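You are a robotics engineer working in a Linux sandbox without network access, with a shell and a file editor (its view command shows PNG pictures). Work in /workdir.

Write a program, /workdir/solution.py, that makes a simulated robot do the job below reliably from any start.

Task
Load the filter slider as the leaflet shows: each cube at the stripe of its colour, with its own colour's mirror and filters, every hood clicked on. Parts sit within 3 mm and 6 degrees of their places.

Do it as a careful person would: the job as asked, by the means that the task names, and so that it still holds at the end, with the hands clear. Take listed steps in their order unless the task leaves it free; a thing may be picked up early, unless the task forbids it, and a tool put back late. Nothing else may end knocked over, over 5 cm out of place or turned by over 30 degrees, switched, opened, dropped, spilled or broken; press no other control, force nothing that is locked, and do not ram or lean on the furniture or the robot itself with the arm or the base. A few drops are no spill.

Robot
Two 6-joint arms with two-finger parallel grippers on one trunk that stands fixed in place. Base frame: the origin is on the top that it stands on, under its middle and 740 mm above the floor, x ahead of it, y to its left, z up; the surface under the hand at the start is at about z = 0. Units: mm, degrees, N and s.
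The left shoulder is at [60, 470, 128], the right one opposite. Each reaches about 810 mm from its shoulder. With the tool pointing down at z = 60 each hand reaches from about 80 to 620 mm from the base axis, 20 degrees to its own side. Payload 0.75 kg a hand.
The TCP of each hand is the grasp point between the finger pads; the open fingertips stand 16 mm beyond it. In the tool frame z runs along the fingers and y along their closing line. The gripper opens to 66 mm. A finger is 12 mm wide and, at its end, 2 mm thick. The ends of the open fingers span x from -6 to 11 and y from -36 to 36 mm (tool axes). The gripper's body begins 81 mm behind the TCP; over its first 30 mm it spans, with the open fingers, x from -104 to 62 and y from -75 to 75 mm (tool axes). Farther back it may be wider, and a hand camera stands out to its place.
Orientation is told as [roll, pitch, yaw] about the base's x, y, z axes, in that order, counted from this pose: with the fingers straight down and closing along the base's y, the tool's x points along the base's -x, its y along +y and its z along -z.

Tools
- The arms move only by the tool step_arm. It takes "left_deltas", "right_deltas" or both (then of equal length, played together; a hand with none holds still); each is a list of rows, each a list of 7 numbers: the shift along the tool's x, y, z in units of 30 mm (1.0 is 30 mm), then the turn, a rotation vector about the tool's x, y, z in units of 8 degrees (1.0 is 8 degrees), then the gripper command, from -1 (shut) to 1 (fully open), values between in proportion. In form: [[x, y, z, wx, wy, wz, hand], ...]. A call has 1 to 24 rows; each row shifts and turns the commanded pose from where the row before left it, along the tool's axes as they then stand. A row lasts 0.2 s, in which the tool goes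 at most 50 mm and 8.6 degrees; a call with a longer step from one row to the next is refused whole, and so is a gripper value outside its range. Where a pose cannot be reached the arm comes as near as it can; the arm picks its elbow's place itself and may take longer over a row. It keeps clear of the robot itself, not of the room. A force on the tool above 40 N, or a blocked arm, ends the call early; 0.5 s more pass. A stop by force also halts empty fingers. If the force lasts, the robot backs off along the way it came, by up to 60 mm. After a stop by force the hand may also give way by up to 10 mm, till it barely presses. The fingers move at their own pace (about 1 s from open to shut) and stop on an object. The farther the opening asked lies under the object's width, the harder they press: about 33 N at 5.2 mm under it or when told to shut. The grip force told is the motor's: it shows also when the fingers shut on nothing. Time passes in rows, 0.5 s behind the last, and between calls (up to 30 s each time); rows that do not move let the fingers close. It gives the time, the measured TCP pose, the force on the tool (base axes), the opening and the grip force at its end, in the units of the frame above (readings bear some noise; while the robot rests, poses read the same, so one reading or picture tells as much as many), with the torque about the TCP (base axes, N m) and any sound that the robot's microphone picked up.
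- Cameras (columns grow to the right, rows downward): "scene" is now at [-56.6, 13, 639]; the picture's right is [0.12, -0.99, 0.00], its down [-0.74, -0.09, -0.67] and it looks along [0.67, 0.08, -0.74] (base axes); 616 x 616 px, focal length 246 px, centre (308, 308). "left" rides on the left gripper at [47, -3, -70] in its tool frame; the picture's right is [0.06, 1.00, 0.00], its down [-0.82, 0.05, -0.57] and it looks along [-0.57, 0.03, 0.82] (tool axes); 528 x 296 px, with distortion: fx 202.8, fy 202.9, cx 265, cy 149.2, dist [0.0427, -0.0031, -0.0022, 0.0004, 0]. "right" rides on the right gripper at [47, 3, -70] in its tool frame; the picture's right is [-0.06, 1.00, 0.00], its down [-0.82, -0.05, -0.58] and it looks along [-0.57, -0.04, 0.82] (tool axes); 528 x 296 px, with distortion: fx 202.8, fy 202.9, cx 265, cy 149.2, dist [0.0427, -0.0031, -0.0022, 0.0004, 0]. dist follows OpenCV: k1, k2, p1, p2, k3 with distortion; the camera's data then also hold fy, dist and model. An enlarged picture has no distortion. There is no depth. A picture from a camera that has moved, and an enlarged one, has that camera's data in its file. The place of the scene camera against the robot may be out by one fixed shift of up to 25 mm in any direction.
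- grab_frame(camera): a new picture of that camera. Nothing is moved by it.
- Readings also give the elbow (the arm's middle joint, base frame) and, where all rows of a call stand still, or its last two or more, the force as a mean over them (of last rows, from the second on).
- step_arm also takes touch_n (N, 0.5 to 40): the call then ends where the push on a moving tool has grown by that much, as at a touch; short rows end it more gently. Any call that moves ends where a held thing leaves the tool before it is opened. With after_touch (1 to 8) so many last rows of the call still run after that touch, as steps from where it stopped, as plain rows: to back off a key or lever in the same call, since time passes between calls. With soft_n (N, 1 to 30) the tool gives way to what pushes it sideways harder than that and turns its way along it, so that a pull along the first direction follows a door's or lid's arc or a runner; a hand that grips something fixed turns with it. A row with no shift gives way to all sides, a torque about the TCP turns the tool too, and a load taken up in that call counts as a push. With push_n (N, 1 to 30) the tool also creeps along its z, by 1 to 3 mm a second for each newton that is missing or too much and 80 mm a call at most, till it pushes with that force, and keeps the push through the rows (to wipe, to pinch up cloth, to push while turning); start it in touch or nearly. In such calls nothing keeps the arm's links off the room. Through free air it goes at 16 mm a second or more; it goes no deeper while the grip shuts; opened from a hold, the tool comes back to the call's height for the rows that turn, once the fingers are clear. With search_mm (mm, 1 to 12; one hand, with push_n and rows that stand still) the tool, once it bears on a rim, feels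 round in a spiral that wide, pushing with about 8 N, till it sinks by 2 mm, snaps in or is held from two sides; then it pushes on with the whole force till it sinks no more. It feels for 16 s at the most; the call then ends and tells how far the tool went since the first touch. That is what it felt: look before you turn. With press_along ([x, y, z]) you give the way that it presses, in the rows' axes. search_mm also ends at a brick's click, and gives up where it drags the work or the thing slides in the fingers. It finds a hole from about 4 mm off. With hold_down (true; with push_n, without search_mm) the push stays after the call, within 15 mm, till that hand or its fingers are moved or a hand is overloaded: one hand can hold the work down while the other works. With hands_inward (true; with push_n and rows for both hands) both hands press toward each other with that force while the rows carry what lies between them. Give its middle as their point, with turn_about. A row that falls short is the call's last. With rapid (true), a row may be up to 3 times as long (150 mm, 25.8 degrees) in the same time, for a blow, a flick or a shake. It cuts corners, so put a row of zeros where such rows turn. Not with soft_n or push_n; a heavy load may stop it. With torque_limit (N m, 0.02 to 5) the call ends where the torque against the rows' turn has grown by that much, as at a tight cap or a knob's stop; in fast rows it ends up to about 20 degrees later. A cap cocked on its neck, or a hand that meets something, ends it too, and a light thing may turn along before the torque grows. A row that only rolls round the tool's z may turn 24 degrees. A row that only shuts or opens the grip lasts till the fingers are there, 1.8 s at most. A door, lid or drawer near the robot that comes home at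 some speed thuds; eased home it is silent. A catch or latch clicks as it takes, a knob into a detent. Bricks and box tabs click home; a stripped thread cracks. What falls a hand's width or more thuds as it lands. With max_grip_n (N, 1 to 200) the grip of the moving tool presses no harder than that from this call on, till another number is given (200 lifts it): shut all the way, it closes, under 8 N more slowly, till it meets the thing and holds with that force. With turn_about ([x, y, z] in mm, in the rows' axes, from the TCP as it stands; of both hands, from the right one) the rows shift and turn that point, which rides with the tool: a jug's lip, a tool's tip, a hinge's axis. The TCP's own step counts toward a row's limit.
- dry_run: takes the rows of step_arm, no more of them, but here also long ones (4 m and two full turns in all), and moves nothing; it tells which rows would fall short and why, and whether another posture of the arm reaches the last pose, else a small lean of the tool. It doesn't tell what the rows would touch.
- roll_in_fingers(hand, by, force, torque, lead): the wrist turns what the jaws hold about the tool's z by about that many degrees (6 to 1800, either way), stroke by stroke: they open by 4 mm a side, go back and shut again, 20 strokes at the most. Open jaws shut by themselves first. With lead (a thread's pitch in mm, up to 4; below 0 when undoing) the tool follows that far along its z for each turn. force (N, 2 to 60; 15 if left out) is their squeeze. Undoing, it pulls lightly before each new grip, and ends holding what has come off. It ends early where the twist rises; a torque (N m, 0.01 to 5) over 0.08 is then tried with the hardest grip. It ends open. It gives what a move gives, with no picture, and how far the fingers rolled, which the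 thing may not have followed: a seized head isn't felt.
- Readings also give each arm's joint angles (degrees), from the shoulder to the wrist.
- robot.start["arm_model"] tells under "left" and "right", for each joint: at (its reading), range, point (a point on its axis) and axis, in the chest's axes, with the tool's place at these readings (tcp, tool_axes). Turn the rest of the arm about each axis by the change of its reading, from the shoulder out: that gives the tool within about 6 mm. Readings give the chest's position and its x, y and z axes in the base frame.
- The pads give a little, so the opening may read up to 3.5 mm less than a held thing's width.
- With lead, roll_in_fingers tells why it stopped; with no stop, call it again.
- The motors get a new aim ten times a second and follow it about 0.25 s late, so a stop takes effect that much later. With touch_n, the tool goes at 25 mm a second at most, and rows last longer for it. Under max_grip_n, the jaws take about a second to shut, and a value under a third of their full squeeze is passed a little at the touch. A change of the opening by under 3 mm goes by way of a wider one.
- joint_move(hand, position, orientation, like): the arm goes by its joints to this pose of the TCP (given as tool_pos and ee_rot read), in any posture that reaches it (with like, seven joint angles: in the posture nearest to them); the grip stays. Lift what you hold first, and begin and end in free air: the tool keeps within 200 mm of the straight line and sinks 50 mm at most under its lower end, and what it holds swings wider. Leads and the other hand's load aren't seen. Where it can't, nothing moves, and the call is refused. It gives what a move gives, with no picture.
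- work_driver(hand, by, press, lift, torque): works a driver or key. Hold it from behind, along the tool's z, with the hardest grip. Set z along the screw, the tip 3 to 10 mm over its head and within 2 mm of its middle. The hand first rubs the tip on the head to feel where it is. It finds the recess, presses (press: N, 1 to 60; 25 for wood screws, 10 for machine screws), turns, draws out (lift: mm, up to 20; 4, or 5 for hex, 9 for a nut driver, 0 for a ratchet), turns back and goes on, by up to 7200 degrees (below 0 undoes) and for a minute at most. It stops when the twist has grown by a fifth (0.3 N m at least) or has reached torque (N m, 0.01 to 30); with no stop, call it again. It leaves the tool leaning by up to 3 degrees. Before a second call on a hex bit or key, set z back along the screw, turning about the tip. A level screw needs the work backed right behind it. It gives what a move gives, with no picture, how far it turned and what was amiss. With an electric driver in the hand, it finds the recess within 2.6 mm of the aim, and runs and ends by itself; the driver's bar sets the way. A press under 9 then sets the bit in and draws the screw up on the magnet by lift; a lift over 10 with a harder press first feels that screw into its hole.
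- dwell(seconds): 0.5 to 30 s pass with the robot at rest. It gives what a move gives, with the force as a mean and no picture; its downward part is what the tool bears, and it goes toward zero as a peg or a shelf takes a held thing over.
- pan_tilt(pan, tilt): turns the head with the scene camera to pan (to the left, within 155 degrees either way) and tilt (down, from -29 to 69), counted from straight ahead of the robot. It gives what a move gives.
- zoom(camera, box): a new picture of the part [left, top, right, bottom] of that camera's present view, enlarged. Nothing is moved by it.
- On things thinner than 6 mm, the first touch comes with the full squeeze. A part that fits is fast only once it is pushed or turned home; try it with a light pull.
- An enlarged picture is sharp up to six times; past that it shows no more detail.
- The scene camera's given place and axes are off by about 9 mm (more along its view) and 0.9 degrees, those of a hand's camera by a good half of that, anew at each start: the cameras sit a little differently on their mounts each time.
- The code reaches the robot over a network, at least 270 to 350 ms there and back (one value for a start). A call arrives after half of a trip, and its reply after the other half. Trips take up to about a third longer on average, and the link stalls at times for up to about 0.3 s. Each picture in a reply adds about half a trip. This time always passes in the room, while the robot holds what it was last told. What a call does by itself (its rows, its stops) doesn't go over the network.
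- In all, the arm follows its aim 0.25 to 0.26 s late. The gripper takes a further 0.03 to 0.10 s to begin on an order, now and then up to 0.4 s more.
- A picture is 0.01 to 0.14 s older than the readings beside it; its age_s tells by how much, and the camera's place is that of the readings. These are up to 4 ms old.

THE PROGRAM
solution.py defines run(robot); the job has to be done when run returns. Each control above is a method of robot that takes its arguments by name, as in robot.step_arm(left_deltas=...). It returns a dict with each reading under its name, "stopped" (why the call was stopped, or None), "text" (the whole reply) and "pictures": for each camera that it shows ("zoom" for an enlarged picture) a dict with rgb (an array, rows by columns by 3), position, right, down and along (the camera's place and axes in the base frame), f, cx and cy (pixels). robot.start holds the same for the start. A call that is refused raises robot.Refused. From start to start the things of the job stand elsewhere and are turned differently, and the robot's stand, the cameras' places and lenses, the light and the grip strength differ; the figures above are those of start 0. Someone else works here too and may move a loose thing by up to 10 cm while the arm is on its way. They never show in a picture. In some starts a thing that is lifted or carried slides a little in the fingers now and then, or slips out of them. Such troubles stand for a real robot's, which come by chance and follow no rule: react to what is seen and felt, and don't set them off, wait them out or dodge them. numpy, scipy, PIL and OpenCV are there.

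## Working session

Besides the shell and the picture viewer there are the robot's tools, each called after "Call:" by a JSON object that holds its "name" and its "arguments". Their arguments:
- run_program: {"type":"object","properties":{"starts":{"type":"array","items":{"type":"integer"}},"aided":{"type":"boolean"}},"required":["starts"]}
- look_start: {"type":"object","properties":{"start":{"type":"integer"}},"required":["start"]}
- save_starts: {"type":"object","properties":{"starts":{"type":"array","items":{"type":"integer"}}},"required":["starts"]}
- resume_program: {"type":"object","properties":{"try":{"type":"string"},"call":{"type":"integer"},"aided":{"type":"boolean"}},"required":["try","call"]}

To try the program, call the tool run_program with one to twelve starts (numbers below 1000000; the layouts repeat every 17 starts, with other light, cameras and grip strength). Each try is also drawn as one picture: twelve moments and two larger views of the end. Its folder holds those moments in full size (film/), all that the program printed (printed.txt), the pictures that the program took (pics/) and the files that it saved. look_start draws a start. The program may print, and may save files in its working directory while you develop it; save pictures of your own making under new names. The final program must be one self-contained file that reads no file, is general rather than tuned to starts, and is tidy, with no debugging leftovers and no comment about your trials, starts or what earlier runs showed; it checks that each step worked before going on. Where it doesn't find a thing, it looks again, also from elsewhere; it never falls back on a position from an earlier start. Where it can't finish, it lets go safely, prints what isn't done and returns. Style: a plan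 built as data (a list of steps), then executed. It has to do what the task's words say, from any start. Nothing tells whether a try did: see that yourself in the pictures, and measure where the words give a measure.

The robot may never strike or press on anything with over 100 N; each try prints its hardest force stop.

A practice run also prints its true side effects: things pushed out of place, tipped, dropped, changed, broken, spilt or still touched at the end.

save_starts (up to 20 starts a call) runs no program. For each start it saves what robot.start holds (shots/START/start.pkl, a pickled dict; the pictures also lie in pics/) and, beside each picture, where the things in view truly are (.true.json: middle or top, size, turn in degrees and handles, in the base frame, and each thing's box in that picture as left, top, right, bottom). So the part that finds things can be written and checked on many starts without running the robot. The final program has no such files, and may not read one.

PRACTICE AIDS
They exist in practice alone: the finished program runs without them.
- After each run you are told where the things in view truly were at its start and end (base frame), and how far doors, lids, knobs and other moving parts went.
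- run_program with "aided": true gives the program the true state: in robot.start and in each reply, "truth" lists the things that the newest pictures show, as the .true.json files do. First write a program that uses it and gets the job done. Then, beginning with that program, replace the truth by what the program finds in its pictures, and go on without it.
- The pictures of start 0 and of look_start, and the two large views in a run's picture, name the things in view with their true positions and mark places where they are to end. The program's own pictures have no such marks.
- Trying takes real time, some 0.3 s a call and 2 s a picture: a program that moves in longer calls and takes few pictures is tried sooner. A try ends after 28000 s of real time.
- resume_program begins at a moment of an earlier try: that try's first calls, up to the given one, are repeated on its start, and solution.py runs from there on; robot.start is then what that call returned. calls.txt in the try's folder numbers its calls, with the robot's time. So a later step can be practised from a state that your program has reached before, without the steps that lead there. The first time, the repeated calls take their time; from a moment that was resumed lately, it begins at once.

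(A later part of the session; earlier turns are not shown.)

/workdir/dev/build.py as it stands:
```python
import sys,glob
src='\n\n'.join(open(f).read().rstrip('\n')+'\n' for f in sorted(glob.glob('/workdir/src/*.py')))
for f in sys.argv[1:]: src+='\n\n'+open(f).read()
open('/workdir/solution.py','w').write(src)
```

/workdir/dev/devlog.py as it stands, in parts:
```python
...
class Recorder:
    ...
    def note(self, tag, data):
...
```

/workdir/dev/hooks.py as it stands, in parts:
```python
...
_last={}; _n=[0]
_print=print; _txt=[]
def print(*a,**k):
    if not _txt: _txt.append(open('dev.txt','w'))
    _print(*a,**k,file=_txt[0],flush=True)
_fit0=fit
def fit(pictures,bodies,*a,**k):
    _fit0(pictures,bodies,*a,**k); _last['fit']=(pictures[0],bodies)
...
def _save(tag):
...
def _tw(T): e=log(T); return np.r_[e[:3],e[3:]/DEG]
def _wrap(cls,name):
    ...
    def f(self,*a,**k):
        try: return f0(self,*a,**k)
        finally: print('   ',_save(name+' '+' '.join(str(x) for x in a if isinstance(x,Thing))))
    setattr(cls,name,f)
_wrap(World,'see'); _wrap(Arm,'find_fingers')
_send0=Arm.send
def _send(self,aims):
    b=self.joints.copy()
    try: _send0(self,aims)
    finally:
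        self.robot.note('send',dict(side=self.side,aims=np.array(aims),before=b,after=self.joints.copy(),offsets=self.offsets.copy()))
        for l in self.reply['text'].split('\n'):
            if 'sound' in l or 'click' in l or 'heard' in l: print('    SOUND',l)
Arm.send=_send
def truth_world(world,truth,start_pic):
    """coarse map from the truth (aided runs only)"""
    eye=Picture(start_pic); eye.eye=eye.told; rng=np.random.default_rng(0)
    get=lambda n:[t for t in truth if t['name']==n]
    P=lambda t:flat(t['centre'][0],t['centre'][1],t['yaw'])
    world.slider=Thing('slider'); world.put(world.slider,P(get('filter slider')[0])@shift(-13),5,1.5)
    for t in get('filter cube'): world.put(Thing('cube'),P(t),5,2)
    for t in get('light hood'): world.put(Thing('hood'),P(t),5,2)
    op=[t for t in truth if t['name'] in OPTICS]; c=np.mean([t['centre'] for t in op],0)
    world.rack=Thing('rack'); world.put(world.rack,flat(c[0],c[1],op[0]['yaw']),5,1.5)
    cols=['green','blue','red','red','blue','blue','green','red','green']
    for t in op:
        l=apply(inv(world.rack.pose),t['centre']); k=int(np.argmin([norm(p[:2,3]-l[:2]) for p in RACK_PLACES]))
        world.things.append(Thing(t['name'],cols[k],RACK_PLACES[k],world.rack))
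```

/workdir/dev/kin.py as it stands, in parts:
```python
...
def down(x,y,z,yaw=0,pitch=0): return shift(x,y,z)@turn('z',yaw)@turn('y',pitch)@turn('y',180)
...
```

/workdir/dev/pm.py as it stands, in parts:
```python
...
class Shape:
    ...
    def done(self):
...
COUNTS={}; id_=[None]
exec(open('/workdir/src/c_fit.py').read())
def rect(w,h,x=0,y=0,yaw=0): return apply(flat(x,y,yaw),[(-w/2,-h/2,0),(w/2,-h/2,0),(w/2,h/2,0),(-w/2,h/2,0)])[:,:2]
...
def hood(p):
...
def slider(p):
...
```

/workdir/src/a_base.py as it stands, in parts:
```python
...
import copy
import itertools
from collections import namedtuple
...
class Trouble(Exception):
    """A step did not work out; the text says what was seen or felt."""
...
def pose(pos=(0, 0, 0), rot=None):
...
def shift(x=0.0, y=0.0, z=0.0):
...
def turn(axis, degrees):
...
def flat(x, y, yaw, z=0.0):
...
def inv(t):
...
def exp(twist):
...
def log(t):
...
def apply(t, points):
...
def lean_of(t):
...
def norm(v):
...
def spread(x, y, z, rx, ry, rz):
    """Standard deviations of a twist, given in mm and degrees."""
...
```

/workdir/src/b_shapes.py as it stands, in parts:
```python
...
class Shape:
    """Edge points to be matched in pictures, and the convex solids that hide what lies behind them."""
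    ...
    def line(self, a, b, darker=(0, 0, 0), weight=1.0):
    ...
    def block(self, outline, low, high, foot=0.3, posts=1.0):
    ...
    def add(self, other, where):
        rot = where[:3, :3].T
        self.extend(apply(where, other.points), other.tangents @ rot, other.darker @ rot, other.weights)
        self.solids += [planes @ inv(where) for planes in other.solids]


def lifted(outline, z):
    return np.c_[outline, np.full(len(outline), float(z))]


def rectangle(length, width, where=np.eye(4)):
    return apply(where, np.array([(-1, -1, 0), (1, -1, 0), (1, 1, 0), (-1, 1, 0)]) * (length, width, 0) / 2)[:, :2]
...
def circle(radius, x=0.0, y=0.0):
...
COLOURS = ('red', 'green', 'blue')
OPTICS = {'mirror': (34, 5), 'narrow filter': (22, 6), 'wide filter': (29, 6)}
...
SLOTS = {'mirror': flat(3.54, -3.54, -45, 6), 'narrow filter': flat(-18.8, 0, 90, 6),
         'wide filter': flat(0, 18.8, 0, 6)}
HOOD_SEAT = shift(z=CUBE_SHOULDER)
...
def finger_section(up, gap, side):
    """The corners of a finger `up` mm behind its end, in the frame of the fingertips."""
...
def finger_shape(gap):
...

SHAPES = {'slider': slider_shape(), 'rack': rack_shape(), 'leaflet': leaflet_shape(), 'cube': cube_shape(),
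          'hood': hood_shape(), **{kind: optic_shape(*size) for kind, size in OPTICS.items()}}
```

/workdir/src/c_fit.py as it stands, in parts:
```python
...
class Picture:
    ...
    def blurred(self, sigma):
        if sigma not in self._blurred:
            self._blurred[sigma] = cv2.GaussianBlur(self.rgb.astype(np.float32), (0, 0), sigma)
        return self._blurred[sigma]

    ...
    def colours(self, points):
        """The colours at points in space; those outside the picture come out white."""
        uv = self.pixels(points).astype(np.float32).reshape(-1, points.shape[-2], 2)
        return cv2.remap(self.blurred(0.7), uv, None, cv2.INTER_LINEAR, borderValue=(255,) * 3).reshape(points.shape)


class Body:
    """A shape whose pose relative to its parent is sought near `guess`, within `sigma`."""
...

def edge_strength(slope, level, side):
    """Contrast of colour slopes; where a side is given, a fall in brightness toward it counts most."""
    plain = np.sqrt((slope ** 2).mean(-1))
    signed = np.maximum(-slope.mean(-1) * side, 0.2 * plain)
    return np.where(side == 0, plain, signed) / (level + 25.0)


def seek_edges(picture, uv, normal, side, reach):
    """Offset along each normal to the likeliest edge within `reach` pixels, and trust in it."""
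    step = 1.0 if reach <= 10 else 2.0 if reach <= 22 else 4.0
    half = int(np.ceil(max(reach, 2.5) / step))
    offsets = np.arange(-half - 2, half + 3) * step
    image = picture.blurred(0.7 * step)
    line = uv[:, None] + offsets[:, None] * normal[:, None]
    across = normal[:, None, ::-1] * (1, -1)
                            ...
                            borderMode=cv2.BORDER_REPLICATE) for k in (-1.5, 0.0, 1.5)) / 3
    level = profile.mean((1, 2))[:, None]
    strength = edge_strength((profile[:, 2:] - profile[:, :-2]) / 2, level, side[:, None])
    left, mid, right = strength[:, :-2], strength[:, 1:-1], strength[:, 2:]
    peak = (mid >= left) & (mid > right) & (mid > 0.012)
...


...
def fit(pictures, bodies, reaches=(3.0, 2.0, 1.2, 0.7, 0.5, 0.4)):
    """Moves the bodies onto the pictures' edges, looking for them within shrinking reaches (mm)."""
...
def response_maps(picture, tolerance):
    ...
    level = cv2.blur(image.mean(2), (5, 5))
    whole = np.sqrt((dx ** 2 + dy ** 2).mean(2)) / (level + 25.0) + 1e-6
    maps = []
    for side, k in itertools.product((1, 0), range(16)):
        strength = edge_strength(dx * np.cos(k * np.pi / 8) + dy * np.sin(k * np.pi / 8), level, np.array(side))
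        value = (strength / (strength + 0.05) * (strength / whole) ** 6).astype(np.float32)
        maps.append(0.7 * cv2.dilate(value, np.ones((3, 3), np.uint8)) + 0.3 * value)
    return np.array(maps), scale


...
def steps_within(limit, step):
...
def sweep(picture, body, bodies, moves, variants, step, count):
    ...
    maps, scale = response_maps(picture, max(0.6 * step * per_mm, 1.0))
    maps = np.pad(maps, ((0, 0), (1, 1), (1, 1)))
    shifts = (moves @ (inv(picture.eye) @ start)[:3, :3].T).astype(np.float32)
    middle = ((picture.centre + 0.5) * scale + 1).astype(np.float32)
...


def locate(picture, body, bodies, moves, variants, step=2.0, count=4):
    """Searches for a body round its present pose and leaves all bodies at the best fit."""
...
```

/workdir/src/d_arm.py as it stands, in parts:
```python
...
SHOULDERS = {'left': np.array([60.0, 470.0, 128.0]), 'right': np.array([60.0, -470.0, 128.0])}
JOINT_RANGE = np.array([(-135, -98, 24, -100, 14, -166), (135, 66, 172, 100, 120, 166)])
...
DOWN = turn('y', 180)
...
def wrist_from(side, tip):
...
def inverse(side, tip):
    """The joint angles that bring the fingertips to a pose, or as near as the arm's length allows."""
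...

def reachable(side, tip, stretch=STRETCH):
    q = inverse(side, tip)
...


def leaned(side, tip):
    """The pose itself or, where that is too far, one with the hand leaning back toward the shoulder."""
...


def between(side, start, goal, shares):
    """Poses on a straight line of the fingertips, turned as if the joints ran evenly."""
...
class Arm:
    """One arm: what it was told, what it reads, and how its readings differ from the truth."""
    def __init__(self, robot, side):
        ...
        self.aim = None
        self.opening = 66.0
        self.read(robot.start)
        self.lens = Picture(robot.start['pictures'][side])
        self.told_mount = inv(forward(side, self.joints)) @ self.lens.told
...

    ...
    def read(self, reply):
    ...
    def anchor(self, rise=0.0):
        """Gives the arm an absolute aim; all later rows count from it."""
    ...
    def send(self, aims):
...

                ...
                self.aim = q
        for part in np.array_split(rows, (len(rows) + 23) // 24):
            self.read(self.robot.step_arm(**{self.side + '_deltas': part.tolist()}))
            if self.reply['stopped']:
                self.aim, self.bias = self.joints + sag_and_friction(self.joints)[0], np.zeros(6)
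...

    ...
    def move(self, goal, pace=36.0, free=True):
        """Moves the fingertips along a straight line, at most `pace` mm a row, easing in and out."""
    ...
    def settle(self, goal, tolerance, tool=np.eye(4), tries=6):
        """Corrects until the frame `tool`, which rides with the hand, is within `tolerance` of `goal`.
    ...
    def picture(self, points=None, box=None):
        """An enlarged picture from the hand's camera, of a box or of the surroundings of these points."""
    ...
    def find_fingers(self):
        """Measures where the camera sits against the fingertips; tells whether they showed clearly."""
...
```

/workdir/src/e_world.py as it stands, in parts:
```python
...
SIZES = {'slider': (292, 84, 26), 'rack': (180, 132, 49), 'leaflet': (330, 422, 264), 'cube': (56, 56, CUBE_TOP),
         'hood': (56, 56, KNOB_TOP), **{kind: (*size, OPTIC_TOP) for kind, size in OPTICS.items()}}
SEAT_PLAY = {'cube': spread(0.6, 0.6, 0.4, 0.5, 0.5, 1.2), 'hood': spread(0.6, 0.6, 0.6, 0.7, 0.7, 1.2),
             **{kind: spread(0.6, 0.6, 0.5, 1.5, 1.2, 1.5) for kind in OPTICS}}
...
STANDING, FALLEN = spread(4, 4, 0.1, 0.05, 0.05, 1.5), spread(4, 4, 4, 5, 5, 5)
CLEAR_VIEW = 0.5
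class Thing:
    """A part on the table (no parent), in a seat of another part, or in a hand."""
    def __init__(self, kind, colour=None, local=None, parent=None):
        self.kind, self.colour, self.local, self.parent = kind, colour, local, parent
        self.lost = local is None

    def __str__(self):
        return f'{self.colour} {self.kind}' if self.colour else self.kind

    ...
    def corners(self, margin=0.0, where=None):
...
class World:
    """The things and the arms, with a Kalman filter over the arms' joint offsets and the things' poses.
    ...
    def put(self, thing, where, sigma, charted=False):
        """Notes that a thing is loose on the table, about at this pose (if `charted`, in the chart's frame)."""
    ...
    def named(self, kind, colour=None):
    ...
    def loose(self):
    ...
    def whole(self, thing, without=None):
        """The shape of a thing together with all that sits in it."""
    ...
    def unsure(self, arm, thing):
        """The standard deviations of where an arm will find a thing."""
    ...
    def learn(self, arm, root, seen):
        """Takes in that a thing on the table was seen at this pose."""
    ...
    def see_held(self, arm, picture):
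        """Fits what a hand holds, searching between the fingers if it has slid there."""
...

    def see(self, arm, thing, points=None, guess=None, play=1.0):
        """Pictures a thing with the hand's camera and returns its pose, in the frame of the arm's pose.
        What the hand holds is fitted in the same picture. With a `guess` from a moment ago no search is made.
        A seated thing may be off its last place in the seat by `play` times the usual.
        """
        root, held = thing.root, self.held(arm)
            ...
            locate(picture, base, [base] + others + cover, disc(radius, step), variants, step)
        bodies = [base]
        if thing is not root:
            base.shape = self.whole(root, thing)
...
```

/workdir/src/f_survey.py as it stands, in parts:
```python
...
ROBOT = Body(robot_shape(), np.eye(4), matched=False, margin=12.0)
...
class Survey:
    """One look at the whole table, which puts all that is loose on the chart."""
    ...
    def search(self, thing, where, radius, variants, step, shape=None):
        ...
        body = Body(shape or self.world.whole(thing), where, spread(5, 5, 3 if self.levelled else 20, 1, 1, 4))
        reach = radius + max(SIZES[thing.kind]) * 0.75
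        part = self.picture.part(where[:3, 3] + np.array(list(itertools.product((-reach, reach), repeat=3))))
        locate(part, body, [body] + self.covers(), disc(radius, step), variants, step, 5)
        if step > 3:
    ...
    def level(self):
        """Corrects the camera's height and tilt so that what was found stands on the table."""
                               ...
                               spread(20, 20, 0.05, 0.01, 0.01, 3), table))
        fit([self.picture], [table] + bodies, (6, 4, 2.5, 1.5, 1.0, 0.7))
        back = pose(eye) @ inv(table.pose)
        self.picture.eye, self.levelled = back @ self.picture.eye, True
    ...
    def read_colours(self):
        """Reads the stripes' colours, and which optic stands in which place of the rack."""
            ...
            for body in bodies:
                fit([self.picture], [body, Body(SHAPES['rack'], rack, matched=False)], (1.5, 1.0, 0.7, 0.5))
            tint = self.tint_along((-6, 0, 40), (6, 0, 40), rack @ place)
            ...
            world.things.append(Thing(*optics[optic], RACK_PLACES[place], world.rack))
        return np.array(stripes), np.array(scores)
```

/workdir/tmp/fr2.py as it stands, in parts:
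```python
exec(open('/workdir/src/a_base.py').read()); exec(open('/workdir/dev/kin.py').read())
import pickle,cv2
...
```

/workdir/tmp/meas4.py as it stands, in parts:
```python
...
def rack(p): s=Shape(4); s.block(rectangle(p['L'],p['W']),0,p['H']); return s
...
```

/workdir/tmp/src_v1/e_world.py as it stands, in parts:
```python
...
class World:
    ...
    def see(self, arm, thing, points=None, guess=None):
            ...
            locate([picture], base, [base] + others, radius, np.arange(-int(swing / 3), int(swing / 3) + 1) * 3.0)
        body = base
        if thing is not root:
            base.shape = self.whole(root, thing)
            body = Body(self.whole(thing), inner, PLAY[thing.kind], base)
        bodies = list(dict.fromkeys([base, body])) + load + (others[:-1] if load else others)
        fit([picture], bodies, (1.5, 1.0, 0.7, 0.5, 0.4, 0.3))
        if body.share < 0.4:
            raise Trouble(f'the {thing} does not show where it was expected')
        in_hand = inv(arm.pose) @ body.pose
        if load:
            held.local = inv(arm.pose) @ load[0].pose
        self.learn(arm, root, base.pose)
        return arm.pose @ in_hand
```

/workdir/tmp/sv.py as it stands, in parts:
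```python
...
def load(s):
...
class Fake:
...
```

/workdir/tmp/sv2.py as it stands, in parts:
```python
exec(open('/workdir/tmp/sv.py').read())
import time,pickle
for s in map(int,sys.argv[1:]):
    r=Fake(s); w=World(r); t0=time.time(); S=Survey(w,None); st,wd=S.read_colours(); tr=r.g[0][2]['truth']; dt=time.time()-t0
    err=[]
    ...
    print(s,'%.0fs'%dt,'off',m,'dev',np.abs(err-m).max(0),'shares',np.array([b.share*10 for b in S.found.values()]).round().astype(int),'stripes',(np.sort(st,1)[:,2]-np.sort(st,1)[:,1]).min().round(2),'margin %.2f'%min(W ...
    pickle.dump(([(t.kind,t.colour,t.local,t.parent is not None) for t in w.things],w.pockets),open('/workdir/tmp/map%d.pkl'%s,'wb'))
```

```bash
cd /workdir
python - <<'E'
p='/workdir/src/b_shapes.py'; s=open(p).read()
s=s.replace('''        self.solids += [planes @ inv(where) for planes in other.solids]
''','''        self.solids += [planes @ inv(where) for planes in other.solids]

    def distances(self, points):
        """How far outside the solids each point is, at least."""
        planes = np.concatenate(self.solids)
        starts = np.cumsum([0] + [len(solid) for solid in self.solids[:-1]])
        return np.maximum.reduceat(planes[:, :3] @ points.T + planes[:, 3:], starts).min(0)
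''')
s=s.replace('''SHAPES = {''','''def finger_hull(gap):
    """The fingers with points along all their long edges, for keeping them clear of things."""
    shape = Shape(3.0)
    shape.solids = finger_shape(gap).solids
    for side in (1, -1):
        for low, high in zip(finger_section(-0.75, gap, side), finger_section(56, gap, side)):
            shape.line(low, high)
    return shape


def palm_hull():
    """The gripper's body and its camera, with some room to spare."""
    shape = Shape(14.0)
    shape.block(rectangle(178, 162, shift(-25)), -220, -91)
    shape.block(rectangle(60, 56, shift(48)), -120, -70)
    return shape


SHAPES = {''')
open(p,'w').write(s)
p='/workdir/src/f_survey.py'; s=open(p).read()
s=s.replace("        return np.array(stripes), np.array(scores)\n","")
open(p,'w').write(s)
p='/workdir/src/e_world.py'; s=open(p).read()
s=s.replace('''        self.lost = local is None

    def __str__''','''        self.lost = local is None
        self.checked = self.clicked = False

    def __str__''')
a=s.index("        bodies = [base]\n")
s=s[:a]+'''        body = base
        if thing is not root:
            base.shape = self.whole(root, thing)
            body = Body(self.whole(thing), inner, SEAT_PLAY[thing.kind] * (4 if check else 1), base)
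        bodies = list(dict.fromkeys([base, body]))
        if check:
            fit([picture], [base] + others + [Body(body.shape, body.pose, matched=False, margin=4.0)])
            lifts = np.outer(np.arange(-inner[2, 3] % 1.5 - 30, 30, 1.5), (0, 0, 1))
            locate(picture, body, bodies + others, lifts, [np.eye(4)], 1.5, 3)
        fit([picture], bodies + load + others, (1.5, 1.0, 0.7, 0.5, 0.4, 0.3))
        share = sum(part.found for part in bodies) / max(sum(part.seen for part in bodies), 30.0)
        if share < CLEAR_VIEW or body.share < (CLEAR_VIEW if check else 0.4 if guess is None else 0.0):
            raise Trouble(f'the {thing} does not show where it was expected')
        in_hand = inv(arm.pose) @ body.pose
        if held:
            held.local = inv(arm.pose) @ load[0].pose
        if check:
            thing.local, thing.checked = thing.local @ inv(inner) @ body.local, True
        self.learn(arm, root, base.pose)
        return arm.pose @ in_hand
'''
s=s.replace("lifts = np.outer(np.arange(-inner[2, 3] % 1.5 - 30, 30, 1.5), (0, 0, 1))","lifts = np.outer(np.arange(-4.5, 30, 1.5), (0, 0, 1))")
s=s.replace("guess=None, play=1.0):","guess=None, check=False):").replace("        A seated thing may be off its last place in the seat by `play` times the usual.\n","        With `check`, it is measured afresh how the thing sits in its seat.\n")
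open(p,'w').write(s)
E
cat > src/g_plan.py <<'E'
# ---------------------------------------------------------------- choosing grips and ways

Grip = namedtuple('Grip', 'tip width opening release cost')
Leg = namedtuple('Leg', 'arm grip host seat cost')
PALM = palm_hull()
PLANNED_STRETCH = 584.0
RELAY_COST = 1.6


def grips_of(kind):
    """The ways to hold a part: the fingertips' pose in its frame, its width there, and the openings to use."""
    if kind in OPTICS:
        thickness = OPTICS[kind][1]
        pinches = [(yaw, 34, thickness, 22, 11, 0.0) for yaw in (0, 180)]
        pinches += [(yaw, 34, 16, 30, 22, 0.7) for yaw in (90, 270)]
    else:
        pinches = [(yaw, 16 if kind == 'cube' else 9, 56, 66, 66, 0.0) for yaw in (0, 90, 180, 270)]
    return [Grip(flat(0, 0, yaw, height) @ turn('y', tilt) @ DOWN, *rest)
            for yaw, height, *rest in pinches for tilt in steps_within(32, 8)]


def gap_between(shape, where, room):
    """The least distance between a shape at a pose and the things in the room, the table included."""
    points = apply(where, shape.points)
    near = room.points[np.abs(room.points - where[:3, 3]).max(1) < 280]
    return min(points[:, 2].min(), room.distances(points).min(),
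               shape.distances(apply(inv(where), near)).min(initial=np.inf))


class Planner:
    """Chooses how to move one thing (or an empty hand) among all the others as they stand now."""

    def __init__(self, world, thing=None):
        self.world, self.thing = world, thing
        self.room = Shape()
        self.room.add(ROBOT.shape, np.eye(4))
        for other in world.loose():
            if other is not thing:
                self.room.add(world.whole(other, thing), other.pose)
        self.fingers = functools.cache(finger_hull)

    def strain(self, arm, tip, gap, rise):
        """How awkward it is to bring the fingertips straight down to a pose; infinite if it cannot be done."""
        lean = 180 - lean_of(tip)
        stretch = norm(wrist_from(arm.side, shift(z=rise) @ tip))
        if lean > 55 or stretch > PLANNED_STRETCH:
            return np.inf
        q = inverse(arm.side, tip)
        travel = np.minimum(q - JOINT_RANGE[0], JOINT_RANGE[1] - q).min()
        if travel < 8:
            return np.inf
        fingers, palm = gap_between(self.fingers(gap), tip, self.room), gap_between(PALM, tip, self.room)
        if fingers < 1.5 or palm < 3:
            return np.inf
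        tight = np.clip([1 - fingers / 8, 1 - palm / 35, 1 - travel / 25, (stretch - 555) / 40], 0, None)
        return (lean / 20) ** 2 + tight ** 2 @ (1.0, 2.0, 1.0, 0.5) + (q[5] / 600) ** 2

    def holds(self, where, taking):
        """All arms and grips that can take the thing at a pose, or leave it there, with their strain."""
        options = [(self.strain(arm, where @ grip.tip, grip.opening if taking else grip.release, 25 if taking else 40)
                    + grip.cost, arm, grip) for arm in self.world.arms for grip in grips_of(self.thing.kind)]
        return sorted((option for option in options if option[0] < np.inf), key=lambda option: option[0])

    def cheapest(self, holds, where, taking):
        """The least total strain of these holds when they are also used at another pose."""
        best = (np.inf, None, None)
        for cost, arm, grip in holds:
            if cost + ((180 - lean_of(where @ grip.tip)) / 20) ** 2 < best[0]:
                cost += self.strain(arm, where @ grip.tip, grip.opening if taking else grip.release, 40)
                best = min(best, (cost, arm, grip), key=lambda option: option[0])
        return best

    def free_spots(self, count):
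        """Clear places on the table; those that both arms reach come first."""
        grid = np.array([(x, y, 10.0) for x in range(110, 420, 20) for y in range(-400, 420, 20)])
        space = self.room.distances(grid)
        far = np.max([np.linalg.norm(grid[:, :2] - shoulder[:2], axis=1) for shoulder in SHOULDERS.values()], axis=0)
        spots = []
        for k in np.argsort(np.maximum(far, 540) - 1.5 * np.minimum(space, 75)):
            if space[k] > 52 and len(spots) < count and all(norm(grid[k, :2] - spot) > 45 for spot in spots):
                spots.append(grid[k, :2])
        return spots

    def rests(self):
        """Where the thing may wait between two grips: (host or None for the table, pose there)."""
        if self.thing.kind in OPTICS:
            return [(self.world.rack, self.thing.home)]
        return [(None, flat(*spot, yaw)) for spot in self.free_spots(8) for yaw in range(0, 180, 30)]

    def next_leg(self, host, seat, in_hand=None):
        """The first leg of the best way to a seat: straight there, or to a rest for another grip."""
        start = [(0.0, *in_hand)] if in_hand else self.holds(self.thing.pose, True)
        cost, arm, grip = self.cheapest(start, host.pose @ seat, False)
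        best = Leg(arm, grip, host, seat, cost)
        finish = self.holds(host.pose @ seat, False)
        if not start or not finish or cost <= start[0][0] + finish[0][0] + RELAY_COST:
            return best
        for rest_host, rest in self.rests():
            where = rest if rest_host is None else rest_host.pose @ rest
            cost, arm, grip = self.cheapest(start, where, False)
            if cost + RELAY_COST + finish[0][0] < best.cost:
                cost += RELAY_COST + self.cheapest(finish, where, True)[0]
                best = min(best, Leg(arm, grip, rest_host, rest, cost), key=lambda leg: leg.cost)
        return best

    def way(self, arm, goal, margin):
        """Stops on a way to a pose: up, over by the lowest way that keeps the margin, and down."""
        hand = Shape()
        held = self.world.held(arm)
        for shape, where in [(PALM, np.eye(4)), (finger_hull(arm.opening), np.eye(4))] + (
                [(SHAPES[held.kind], held.local)] if held else []):
            hand.add(shape, where)
        start, best = arm.pose, (-np.inf, None)
        for height, back in itertools.product(range(60, 260, 20), (0, 90, 180)):
            up, over = (leaned(arm.side, shift(z=max(0.0, height - tip[2, 3])) @ tip) for tip in (start, goal))
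            stops = [up, over]
            if back:
                middle = between(arm.side, up, over, [0.5])[0]
                stops.insert(1, leaned(arm.side, shift(max(-back, 150 - middle[0, 3])) @ middle))
            gap = np.inf
            for a, b in zip(stops, stops[1:]):
                for tip in between(arm.side, a, b, np.linspace(0, 1, 13)):
                    if gap > best[0]:
                        gap = min(gap, gap_between(hand, tip, self.room))
            if gap > best[0] + 2:
                best = (gap, stops + [goal])
            if gap >= margin:
                break
        return best[1]
E
cat > src/h_job.py <<'E'
# ---------------------------------------------------------------- the job

Step = namedtuple('Step', 'kind colour')
PLAN = [Step(kind, colour) for kind in ('cube', 'mirror', 'narrow filter', 'wide filter', 'hood') for colour in COLOURS]
RIMS = {'slider': (5,), 'rack': (13,), 'cube': (30,)}
HOOD_RIMS = (21, 6)
ALIGNED = spread(0.6, 0.6, 2.2, 1.0, 1.0, 0.8)
SEATED = spread(2.0, 2.0, 1.8, 4.0, 4.0, 4.0)
TRIES = 8


class Job:
    """Carries out the steps, and sorts things out when one goes wrong."""

    def __init__(self, robot):
        self.robot = robot
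        self.world = World(robot)
        self.eye = None
        self.busy = None
        self.grip = None

    # ------------------------------------------------------------ looking round

    def begin(self):
        for arm in self.world.arms:
            arm.anchor(max(0.0, 240 - arm.pose[2, 3]))
            arm.move(parking(arm))
        for arm in self.world.arms:
            if not arm.find_fingers():
                raise Trouble(f'the {arm.side} fingers do not show in their camera')
        self.robot.pan_tilt(pan=0, tilt=48)
        survey = Survey(self.world, None)
        self.eye = survey.picture.eye
        if self.world.slider.lost or self.world.rack.lost or self.world.leaflet.lost:
            raise Trouble('the slider, the rack or the leaflet does not show')
        survey.read_colours()

    def use(self, arm):
        """Parks the arm that worked last, unless it is this one."""
        if self.busy not in (arm, None):
            self.travel(self.busy, parking(self.busy))
        self.busy = arm

    def travel(self, arm, goal, margin=20.0):
        goal = leaned(arm.side, goal)
        for stop in Planner(self.world).way(arm, goal, margin):
            if np.abs(log(inv(arm.pose) @ stop) / spread(4, 4, 4, 2, 2, 2)).max() > 1:
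                arm.move(stop)

    def approach(self, arm, thing, tip):
        """Brings the hand to where it has a good view of a thing that it is to reach at the pose `tip`."""
        self.use(arm)
        doubt = 2 * self.world.unsure(arm, thing)[2]
        self.travel(arm, shift(z=doubt) @ tip, 18 + doubt)

    # ------------------------------------------------------------ taking and leaving

    def take(self, arm, thing, grip):
        world = self.world
        above = thing.corners()[:, 2].max() - (thing.pose @ grip.tip)[2, 3] + 4
        arm.opening = grip.opening
        self.approach(arm, thing, shift(z=above + 55) @ thing.pose @ grip.tip @ shift(20))
        seen = world.see(arm, thing, None if thing.parent is None else thing.corners(60))
        arm.move(leaned(arm.side, shift(z=above + 12) @ seen @ grip.tip), 20)
        seen = world.see(arm, thing, thing.corners(12, seen), seen)
        arm.move(shift(z=above) @ seen @ grip.tip, 10)
        arm.settle(shift(z=above) @ seen @ grip.tip, spread(1, 1, 2.5, 1.2, 1.2, 1))
        seen = world.see(arm, thing, thing.corners(12, seen), seen)
        arm.move(seen @ grip.tip, 8)
        arm.settle(seen @ grip.tip, spread(1.2, 0.8, 1.2, 1.2, 1.2, 1))
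        arm.grip(0.0)
        if not grip.width - 3.6 < arm.gap < grip.width + 1.5:
            width = arm.gap
            arm.grip(grip.opening)
            raise Trouble(f'the fingers closed to {width} mm on the {thing}')
        slack = log(inv(seen @ grip.tip) @ arm.pose) * (1, 0, 1, 1, 1, 0)
        thing.parent, thing.local, self.grip = arm, inv(grip.tip @ exp(slack)), grip
        thing.checked = thing.clicked = False
        arm.move(leaned(arm.side, shift(z=40) @ arm.pose), 8, free=False)
        world.see_held(arm, arm.picture(thing.corners(12)))

    def lower(self, arm, thing, where, pace, free=False):
        arm.move(where @ inv(thing.local), pace, free)

    def insert(self, arm, thing, host, seat):
        """Lines the held thing up over each rim of its seat in turn, pushes it home and lets go."""
        world = self.world
        rims = HOOD_RIMS if thing.kind == 'hood' else RIMS[host.kind]

        def at(height):
            return seen @ seat @ shift(z=height)

        def height():
            return (inv(at(0)) @ thing.pose)[2, 3]

        def look():
            return world.see(arm, host, np.r_[thing.corners(4), thing.corners(16, at(rims[0]))[:4]], seen)

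        seen = host.pose
        self.approach(arm, host, at(rims[0] + 40) @ inv(thing.local))
        seen = world.see(arm, host, np.r_[thing.corners(4), thing.corners(45, at(0))])
        arm.move(leaned(arm.side, at(rims[0] + 16) @ inv(thing.local)), 20)
        seen = look()
        for rim in rims:
            for _ in range(4):
                self.lower(arm, thing, at(rim + 4), 6, True)
                for _ in range(4):
                    arm.settle(at(rim + 4), ALIGNED, thing.local, 8)
                    seen = look()
                    if np.abs(log(inv(at(rim + 4)) @ thing.pose) / ALIGNED).max() < 1.3:
                        break
                self.lower(arm, thing, at(rim - 6), 2)
                seen = look()
                if height() < rim - 2:
                    break
            else:
                raise Trouble(f'the {thing} does not go into its place')
        for press in (3, 6, 9, 12) if thing.kind == 'hood' else (1,):
            self.lower(arm, thing, at(-press), 3)
            if arm.heard:
                thing.clicked = True
                break
        self.let_go(arm, thing, host, seat)
        world.see(arm, thing, thing.corners(22), at(0), check=True)

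    def lay(self, arm, thing, where):
        self.use(arm)
        self.travel(arm, shift(z=30) @ where @ inv(thing.local))
        self.world.see_held(arm, arm.picture(thing.corners(12)))
        self.lower(arm, thing, shift(z=6) @ where, 8, True)
        self.lower(arm, thing, shift(z=-2) @ where, 3)
        self.let_go(arm, thing, None, where)

    def let_go(self, arm, thing, host, seat):
        if host is None:
            self.world.put(thing, seat, STANDING)
        else:
            thing.parent, thing.local = host, seat
        arm.grip(self.grip.release)
        arm.move(leaned(arm.side, shift(z=30) @ arm.pose), 8, free=False)
        arm.move(leaned(arm.side, shift(z=20) @ arm.pose @ shift(20)))

    # ------------------------------------------------------------ steps

    def seat_for(self, step):
        if step.kind == 'cube':
            return self.world.slider, self.world.pockets[step.colour]
        return self.world.named('cube', step.colour)[0], HOOD_SEAT if step.kind == 'hood' else SLOTS[step.kind]

    def part_for(self, step):
        """The step's part; of the hoods the one that is there already, else a held one, else the nearest."""
        if step.kind != 'hood':
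            return self.world.named(*step)[0]
        cube = self.seat_for(step)[0]
        hoods = [hood for hood in self.world.named('hood') if hood.parent is cube or not isinstance(hood.parent, Thing)]
        return min(hoods, key=lambda hood: (hood.parent is None, hood.lost, hood.lost or norm((hood.pose - cube.pose)[:, 3])))

    def is_done(self, step):
        thing, (host, seat) = self.part_for(step), self.seat_for(step)
        return (thing.parent is host and thing.checked and (thing.clicked or thing.kind != 'hood')
                and np.abs(log(inv(seat) @ thing.local) / SEATED).max() < 1)

    def advance(self, step):
        """Brings the step's part one leg nearer to its seat."""
        thing, (host, seat) = self.part_for(step), self.seat_for(step)
        for missing in (thing, host.root):
            if missing.lost:
                raise Trouble(f'the {missing} is not in sight')
        held = isinstance(thing.parent, Arm)
        in_hand = (thing.parent, self.grip._replace(tip=inv(thing.local))) if held else None
        leg = Planner(self.world, thing).next_leg(host, seat, in_hand)
        if leg.cost == np.inf:
            raise Trouble(f'there is no way to bring the {thing} to its place')
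        if not held:
            self.take(leg.arm, thing, leg.grip)
        if leg.host is None:
            self.lay(leg.arm, thing, leg.seat)
        else:
            self.insert(leg.arm, thing, leg.host, leg.seat)

    def regroup(self):
        """Backs off upward, notes what has left the hand, parks and looks at the table anew."""
        arm = self.busy
        if arm:
            arm.move(leaned(arm.side, shift(z=40) @ arm.pose), 8, free=False)
            thing = self.world.held(arm)
            if thing and arm.gap < 0.4 * self.grip.width:
                thing.parent, thing.local, thing.lost = None, thing.pose, True
            self.use(None)
            arm.anchor()
        Survey(self.world, self.eye)

    def do(self, step):
        """Works at a step until it is seen to be done; tells whether it is."""
        troubled = False
        for _ in range(TRIES):
            try:
                if troubled:
                    self.regroup()
                    troubled = False
                self.advance(step)
            except (Trouble, self.robot.Refused) as trouble:
                print(f'{step.colour} {step.kind}: {trouble}')
                troubled = True
            if self.is_done(step):
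                return True
        return False


def parking(arm):
    return shift(260, 1.1 * SHOULDERS[arm.side][1], 290) @ DOWN


def run(robot):
    job = Job(robot)
    job.begin()
    for k, step in enumerate(PLAN):
        if not job.do(step):
            print('Not done:', ', '.join(f'{colour} {kind}' for kind, colour in PLAN[k:]))
            break
    job.use(None)
E
python - <<'E'
p='/workdir/src/a_base.py'; s=open(p).read(); s=s.replace('import itertools','import functools\nimport itertools',1); open(p,'w').write(s)
p='/workdir/src/e_world.py'; s=open(p).read(); s=s.replace("        self.lost = local is None\n","        self.home = local\n        self.lost = local is None\n"); open(p,'w').write(s)
p='/workdir/src/d_arm.py'; s=open(p).read()
s=s.replace("        self.opening = 66.0\n","        self.opening = 66.0\n        self.heard = False\n")
s=s.replace('''        for part in np.array_split(rows, (len(rows) + 23) // 24):
            self.read(self.robot.step_arm(**{self.side + '_deltas': part.tolist()}))
''','''        self.heard = False
        for part in np.array_split(rows, (len(rows) + 23) // 24):
            self.read(self.robot.step_arm(**{self.side + '_deltas': part.tolist()}))
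            self.heard |= any(sound in self.reply['text'] for sound in ('snap', 'click'))
''')
a=s.index("def reachable"); b=s.index("def leaned"); s=s[:a]+s[b:]
open(p,'w').write(s)
E
cat > tmp/pl.py <<'E'
exec(open('/workdir/tmp/sv.py').read())
import pickle,time
for s in map(int,sys.argv[1:]):
    r=Fake(s); J=Job(r); w=J.world; th,w.pockets=pickle.load(open('/workdir/tmp/map%d.pkl'%s,'rb'))
    tr=r.g[0][2]['truth']; off=apply(flat(*tr[0]['centre'][:2],tr[0]['yaw']),(-13,0,0))-th[0][2][:3,3]
    for t,(k,c,l,p) in zip(w.things,th): w.put(t,pose(off)@l,STANDING)
    for k,c,l,p in th[9:]: w.things.append(Thing(k,c,l,w.rack))
    out=[]; t0=time.time()
    for st in PLAN:
        o=''
        for i in range(4):
            t=J.part_for(st); host,seat=J.seat_for(st); leg=Planner(w,t).next_leg(host,seat)
            if leg.arm is None: o+='FAIL'; t.parent,t.local=host,seat; break
            o+='%s%d%s'%(leg.arm.side[0].upper(),round(180-lean_of(leg.grip.tip)),'w'*(leg.grip.width==16))
            if leg.host is None: w.put(t,leg.seat,STANDING); o+='>'
            else: t.parent,t.local=leg.host,leg.seat
            if leg.host is host: o+='(%.0f)'%leg.cost if leg.cost>1.5 else ''; break
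        out.append(o)
    print(s,' | '.join(' '.join(out[k:k+3]) for k in range(0,15,3)),'%.0fs'%(time.time()-t0),flush=True)
E
export OMP_NUM_THREADS=1; (python tmp/pl.py 100 101 102 103 104 105 106 107 108 > tmp/o1 2>&1 &  python tmp/pl.py 109 110 111 112 113 114 115 116 > tmp/o2 2>&1; wait); cat tmp/o1 tmp/o2
```

```text
100 R0 R0 R8 | L0 L0 L0 | L0w L0w L8 | L0 L0 L16(2) | R0 R0 R16(2) 15s
101 R0 R8 R0>L0 | L0 L0 L8(2) | L0 L8w(2) L0 | L0 L0 L0 | R0 R8(2) R0>L0 22s
102 L16 R0>L0 R8 | L0 L0 L0 | L0 L0 L0 | L0 L0 L0 | R0>L0 R0>L0 R8 18s
103 L0 R0>L0 R0>L0 | L8(2) L0 L0 | L0 L16(3) L0 | L0 L8 L0 | L0 R16>L0 R0>L0 23s
104 R0 R8 R0 | L0 L0 L0 | L0 L8(2) L8 | L0 L0 L8 | R0 R0 R8>R0 15s
105 R0 R0 R8 | L0 L0 L0 | L0 L0 L0 | L0w L0 L8 | R0 R0 R8 13s
106 R0>L0 R8>L0 R0 | L0 L0 L0 | L0 L0 L0 | L0 L0 L0 | L0 R8 R0 18s
107 R8 R0>L0 R0>L0 | L0 L0 L0 | L0 L0 L0 | L0 L0 L0 | R0>L0 R16>L0 R0>L0 24s
108 L0 R0>L0 R0>L0 | L0 L0 L16w(4) | L0 L8w(3) L0 | L8(2) L0 L0 | R0>L0 R0>L0 R0>L0 26s
109 L0 R8>L0 R0>L0 | L0 L0 L0 | L0 L0 L0 | L0 L0 L0 | R0 R0>L0 R0>L0 25s
110 R8 R0 R0 | L0 L0 L0 | L0 L0 L0 | L0 L0 L0 | R16 R0 R0 12s
111 L16 R16(2) R8 | L0 L0 L8 | L0 L8w(3) L0 | L0 L0 L0 | L8 R0>L0 R8 14s
112 L8 R0 R0 | L0 L0 L24w(4) | L0 L8 L24w(5) | L0 L0 L16(2) | R16 R0 R0 11s
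113 R0 R0 R8(2) | L0 L0 L8 | L0 L8w(2) L0 | L8 L0 L0 | R8 R0 R0>L0 16s
114 R0>L0 R8 R0 | L0 L0 L0 | L0 L0 L0 | L0 L0 L0 | R0>L0 R16 R0 15s
115 R16 R0>L0 R0>L0 | L0 L0 L0 | L0 L0 L0 | L0 L0 L0 | L0 R0>L0 R0>L0 22s
116 R0 R0 R16(2) | L16w(2) L0 L0 | L8w(2) L0 L0 | L16(2) L0 L0 | R0 R0 R0>L0 15s
```

```bash
cd /workdir && python - <<'E'
p='/workdir/src/c_fit.py'; s=open(p).read()
s=s.replace('''    maps = []
    for side, k in itertools.product((1, 0), range(16)):
''','''    maps = np.zeros((32, level.shape[0] + 2, level.shape[1] + 2), np.uint8)
    for layer, (side, k) in zip(maps, itertools.product((1, 0), range(16))):
''').replace('''        value = (strength / (strength + 0.05) * (strength / whole) ** 6).astype(np.float32)
        maps.append(0.7 * cv2.dilate(value, np.ones((3, 3), np.uint8)) + 0.3 * value)
    return np.array(maps), scale
''','''        value = (strength / (strength + 0.05) * (strength / whole) ** 6).astype(np.float32)
        layer[1:-1, 1:-1] = 175 * cv2.dilate(value, np.ones((3, 3), np.uint8)) + 75 * value
    return maps, scale
''').replace("    maps = np.pad(maps, ((0, 0), (1, 1), (1, 1)))\n","")
s=s.replace('''    whole = np.sqrt((dx ** 2 + dy ** 2).mean(2)) / (level + 25.0) + 1e-6
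''','''    xx, xy, yy = (np.einsum('ijk,ijk->ij', a, b) / 3 for a, b in ((dx, dx), (dx, dy), (dy, dy)))
    gx, gy = dx.mean(2), dy.mean(2)
''').replace('''        strength = edge_strength(dx * np.cos(k * np.pi / 8) + dy * np.sin(k * np.pi / 8), level, np.array(side))
        value = (strength / (strength + 0.05) * (strength / whole) ** 6).astype(np.float32)
''','''        c, s = float(np.cos(k * np.pi / 8)), float(np.sin(k * np.pi / 8))
        plain = np.sqrt(np.abs(c * c * xx + 2 * c * s * xy + s * s * yy))
        slope = edge_slope(plain, c * gx + s * gy, np.float32(side))
        value = slope / (slope + 0.05 * (level + 25)) * np.minimum(slope * slope / (xx + yy + 1e-6), 1) ** 3
''')
s=s.replace('''def edge_strength(slope, level, side):
    """Contrast of colour slopes; where a side is given, a fall in brightness toward it counts most."""
    plain = np.sqrt((slope ** 2).mean(-1))
    signed = np.maximum(-slope.mean(-1) * side, 0.2 * plain)
    return np.where(side == 0, plain, signed) / (level + 25.0)
''','''def edge_slope(plain, rise, side):
    """The change of colour or, where a dark side is given, mainly the fall in brightness toward it."""
    return np.where(side == 0, plain, np.maximum(-rise * side, 0.2 * plain))
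''').replace('''    strength = edge_strength((profile[:, 2:] - profile[:, :-2]) / 2, level, side[:, None])
''','''    slope = (profile[:, 2:] - profile[:, :-2]) / 2
    strength = edge_slope(np.sqrt((slope ** 2).mean(-1)), slope.mean(-1), side[:, None]) / (level + 25.0)
''')
open(p,'w').write(s)
p='/workdir/src/f_survey.py'; s=open(p).read()
s=s.replace('''        reach = radius + max(SIZES[thing.kind]) * 0.75
        part = self.picture.part(where[:3, 3] + np.array(list(itertools.product((-reach, reach), repeat=3))))
''','''        corners = np.concatenate([thing.corners(0, where @ variant) for variant in variants])
        part = self.picture.part(np.concatenate([corners + step for step in lifted(circle(radius + 25), 0)]))
''').replace("corners + step for step in","corners + aside for aside in")
open(p,'w').write(s)
p='/workdir/dev/hooks.py'; s=open(p).read()
s=s[:s.index('def truth_world')]
s=s.replace("    _print(*a,**k,file=_txt[0],flush=True)\n","    _print(*a,**k,file=_txt[0],flush=True)\n    if a and isinstance(a[0],str) and a[0][:1].isalpha(): _print('t=%d'%_last.get('t',0),*a,**k)\n")
s=s.replace("_wrap(World,'see'); _wrap(Arm,'find_fingers')","_wrap(World,'see')")
s=s.replace("finally: print('   ',_save(name+' '+' '.join(str(x) for x in a if isinstance(x,Thing))))","finally: print('     ',_save(name+' '+' '.join(str(x) for x in a if isinstance(x,Thing))),_state())")
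s=s.replace("        self.robot.note('send'","        _last['t']=self.reply['time']; _last['arm']=self\n        self.robot.note('send'")
s+='''
def _state():
    a=_last['arm']; return 't %.0f gap %.1f F %s'%(a.reply['time'],a.gap,a.reply[a.side+'_force'])
def _trace(cls,name,after=None):
    f0=getattr(cls,name)
    def f(self,*a,**k):
        print('  >',name,*[str(x) if isinstance(x,Thing) else x.side if isinstance(x,Arm) else 'lean %.0f w %d'%(180-lean_of(x.tip),x.width) if isinstance(x,Grip) else ' '.join(x) if isinstance(x,Step) else '' for x in a],'t=%d'%_last.get('t',0))
        r=f0(self,*a,**k)
        if after: after(self,*a)
        return r
    setattr(cls,name,f)
_trace(Job,'do'); _trace(Job,'take',lambda s,arm,t,g:print('     held',_save('held'),_tw(g.tip@t.local),'gap',arm.gap,'offsets',arm.offsets))
_trace(Job,'insert',lambda s,arm,t,h,seat:print('     SEAT',_tw(inv(seat)@t.local),t.clicked)); _trace(Job,'lay')
_trace(Job,'regroup',lambda s:print('     map',[(str(t),'lost' if t.lost else t.pose[:3,3].round().tolist()) for t in s.world.things if t.parent is None]))
_lower0=Job.lower
def _lower(self,arm,thing,where,*a):
    _lower0(self,arm,thing,where,*a); print('       lower miss',_tw(inv(where)@thing.pose),_state())
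Job.lower=_lower
_settle0=Arm.settle
def _settle(self,goal,tol,tool=np.eye(4),tries=6):
    t0=self.reply['time']; ok=_settle0(self,goal,tol,tool,tries); print('       settle',ok,'%.0fs'%(self.reply['time']-t0),_tw(inv(goal)@self.pose@tool)); return ok
Arm.settle=_settle
_run0=run
def run(robot): _run0(_dl.Recorder(robot))
'''
open(p,'w').write(s)
E
sed -i 's/st,wd=S.read_colours();/S.read_colours();/; /linear_sum_assignment(wd/,+2d' tmp/sv2.py; sed -i "s/'stripes',.*'leaf'/'leaf'/" tmp/sv2.py; export OMP_NUM_THREADS=1; /usr/bin/time -v python tmp/sv2.py 101 111 113 2>&1 | egrep "^1|Maximum res|LOST|Error|line"; python dev/build.py dev/hooks.py
```

```text
bash: line 154: /usr/bin/time: No such file or directory
```

```bash
cd /workdir && echo "import resource; print(resource.getrusage(0).ru_maxrss//1024,'MB')" >> tmp/sv2.py; export OMP_NUM_THREADS=1; python tmp/sv2.py 101 111 113; free -m
```

```text
101 17s off [ -6.1 -22.3   0.1] dev [2.8 1.1 0.8] shares [10  8 10 10 10  9 10 10 10] leaf [464.  65.] gmrngwbnbwrmrwbmgn
111 17s off [ 1.9 -0.1  0.2] dev [5.1 1.  0.7] shares [10  8 10  9 10  9 10 10 10] leaf [497.  71.] gmrngwbnbwrmrwbmgn
113 18s off [-5.1 -3.4 -0.8] dev [5.4 2.5 0.7] shares [10  8 10 10 10  8 10 10 10] leaf [377. 115.] gmrngwbnbwrmrwbmgn
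602 MB
               total        used        free      shared  buff/cache   available
Mem:            3987         349        3488          13         368        3637
Swap:              0           0           0
```

```bash
cd /workdir && python - <<'E'
p='/workdir/src/f_survey.py'; s=open(p).read()
s=s.replace('''        fit([self.picture], [table] + bodies, (6, 4, 2.5, 1.5, 1.0, 0.7))
''','''        part = self.picture.part(np.concatenate([thing.corners(20, body.pose) for thing, body in self.found.items()]))
        fit([part], [table] + bodies, (6, 4, 2.5, 1.5, 1.0, 0.7))
''')
s=s.replace('''                fit([self.picture], [body, Body(SHAPES['rack']''','''                fit([self.picture], [body, Body(SHAPES['rack']''')
open(p,'w').write(s)
p='/workdir/src/c_fit.py'; s=open(p).read()
s=s.replace("cv2.remap(self.blurred(0.7), uv, None, cv2.INTER_LINEAR, borderValue=(255,) * 3).reshape(points.shape)","cv2.remap(self.rgb, uv, None, cv2.INTER_LINEAR, borderValue=(255,) * 3).reshape(points.shape) + 0.0")
s=s.replace("cv2.GaussianBlur(self.rgb.astype(np.float32), (0, 0), sigma)","cv2.GaussianBlur(self.rgb.astype(np.float32), (0, 0), sigma)")
open(p,'w').write(s)
E
python tmp/sv2.py 101; python dev/build.py dev/hooks.py
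```

```text
101 18s off [ -6.1 -22.3   0.1] dev [2.8 1.1 0.8] shares [10  8 10 10 10  9 10 10 10] leaf [464.  65.] gmrngwbnbwrmrwbmgn
291 MB
```

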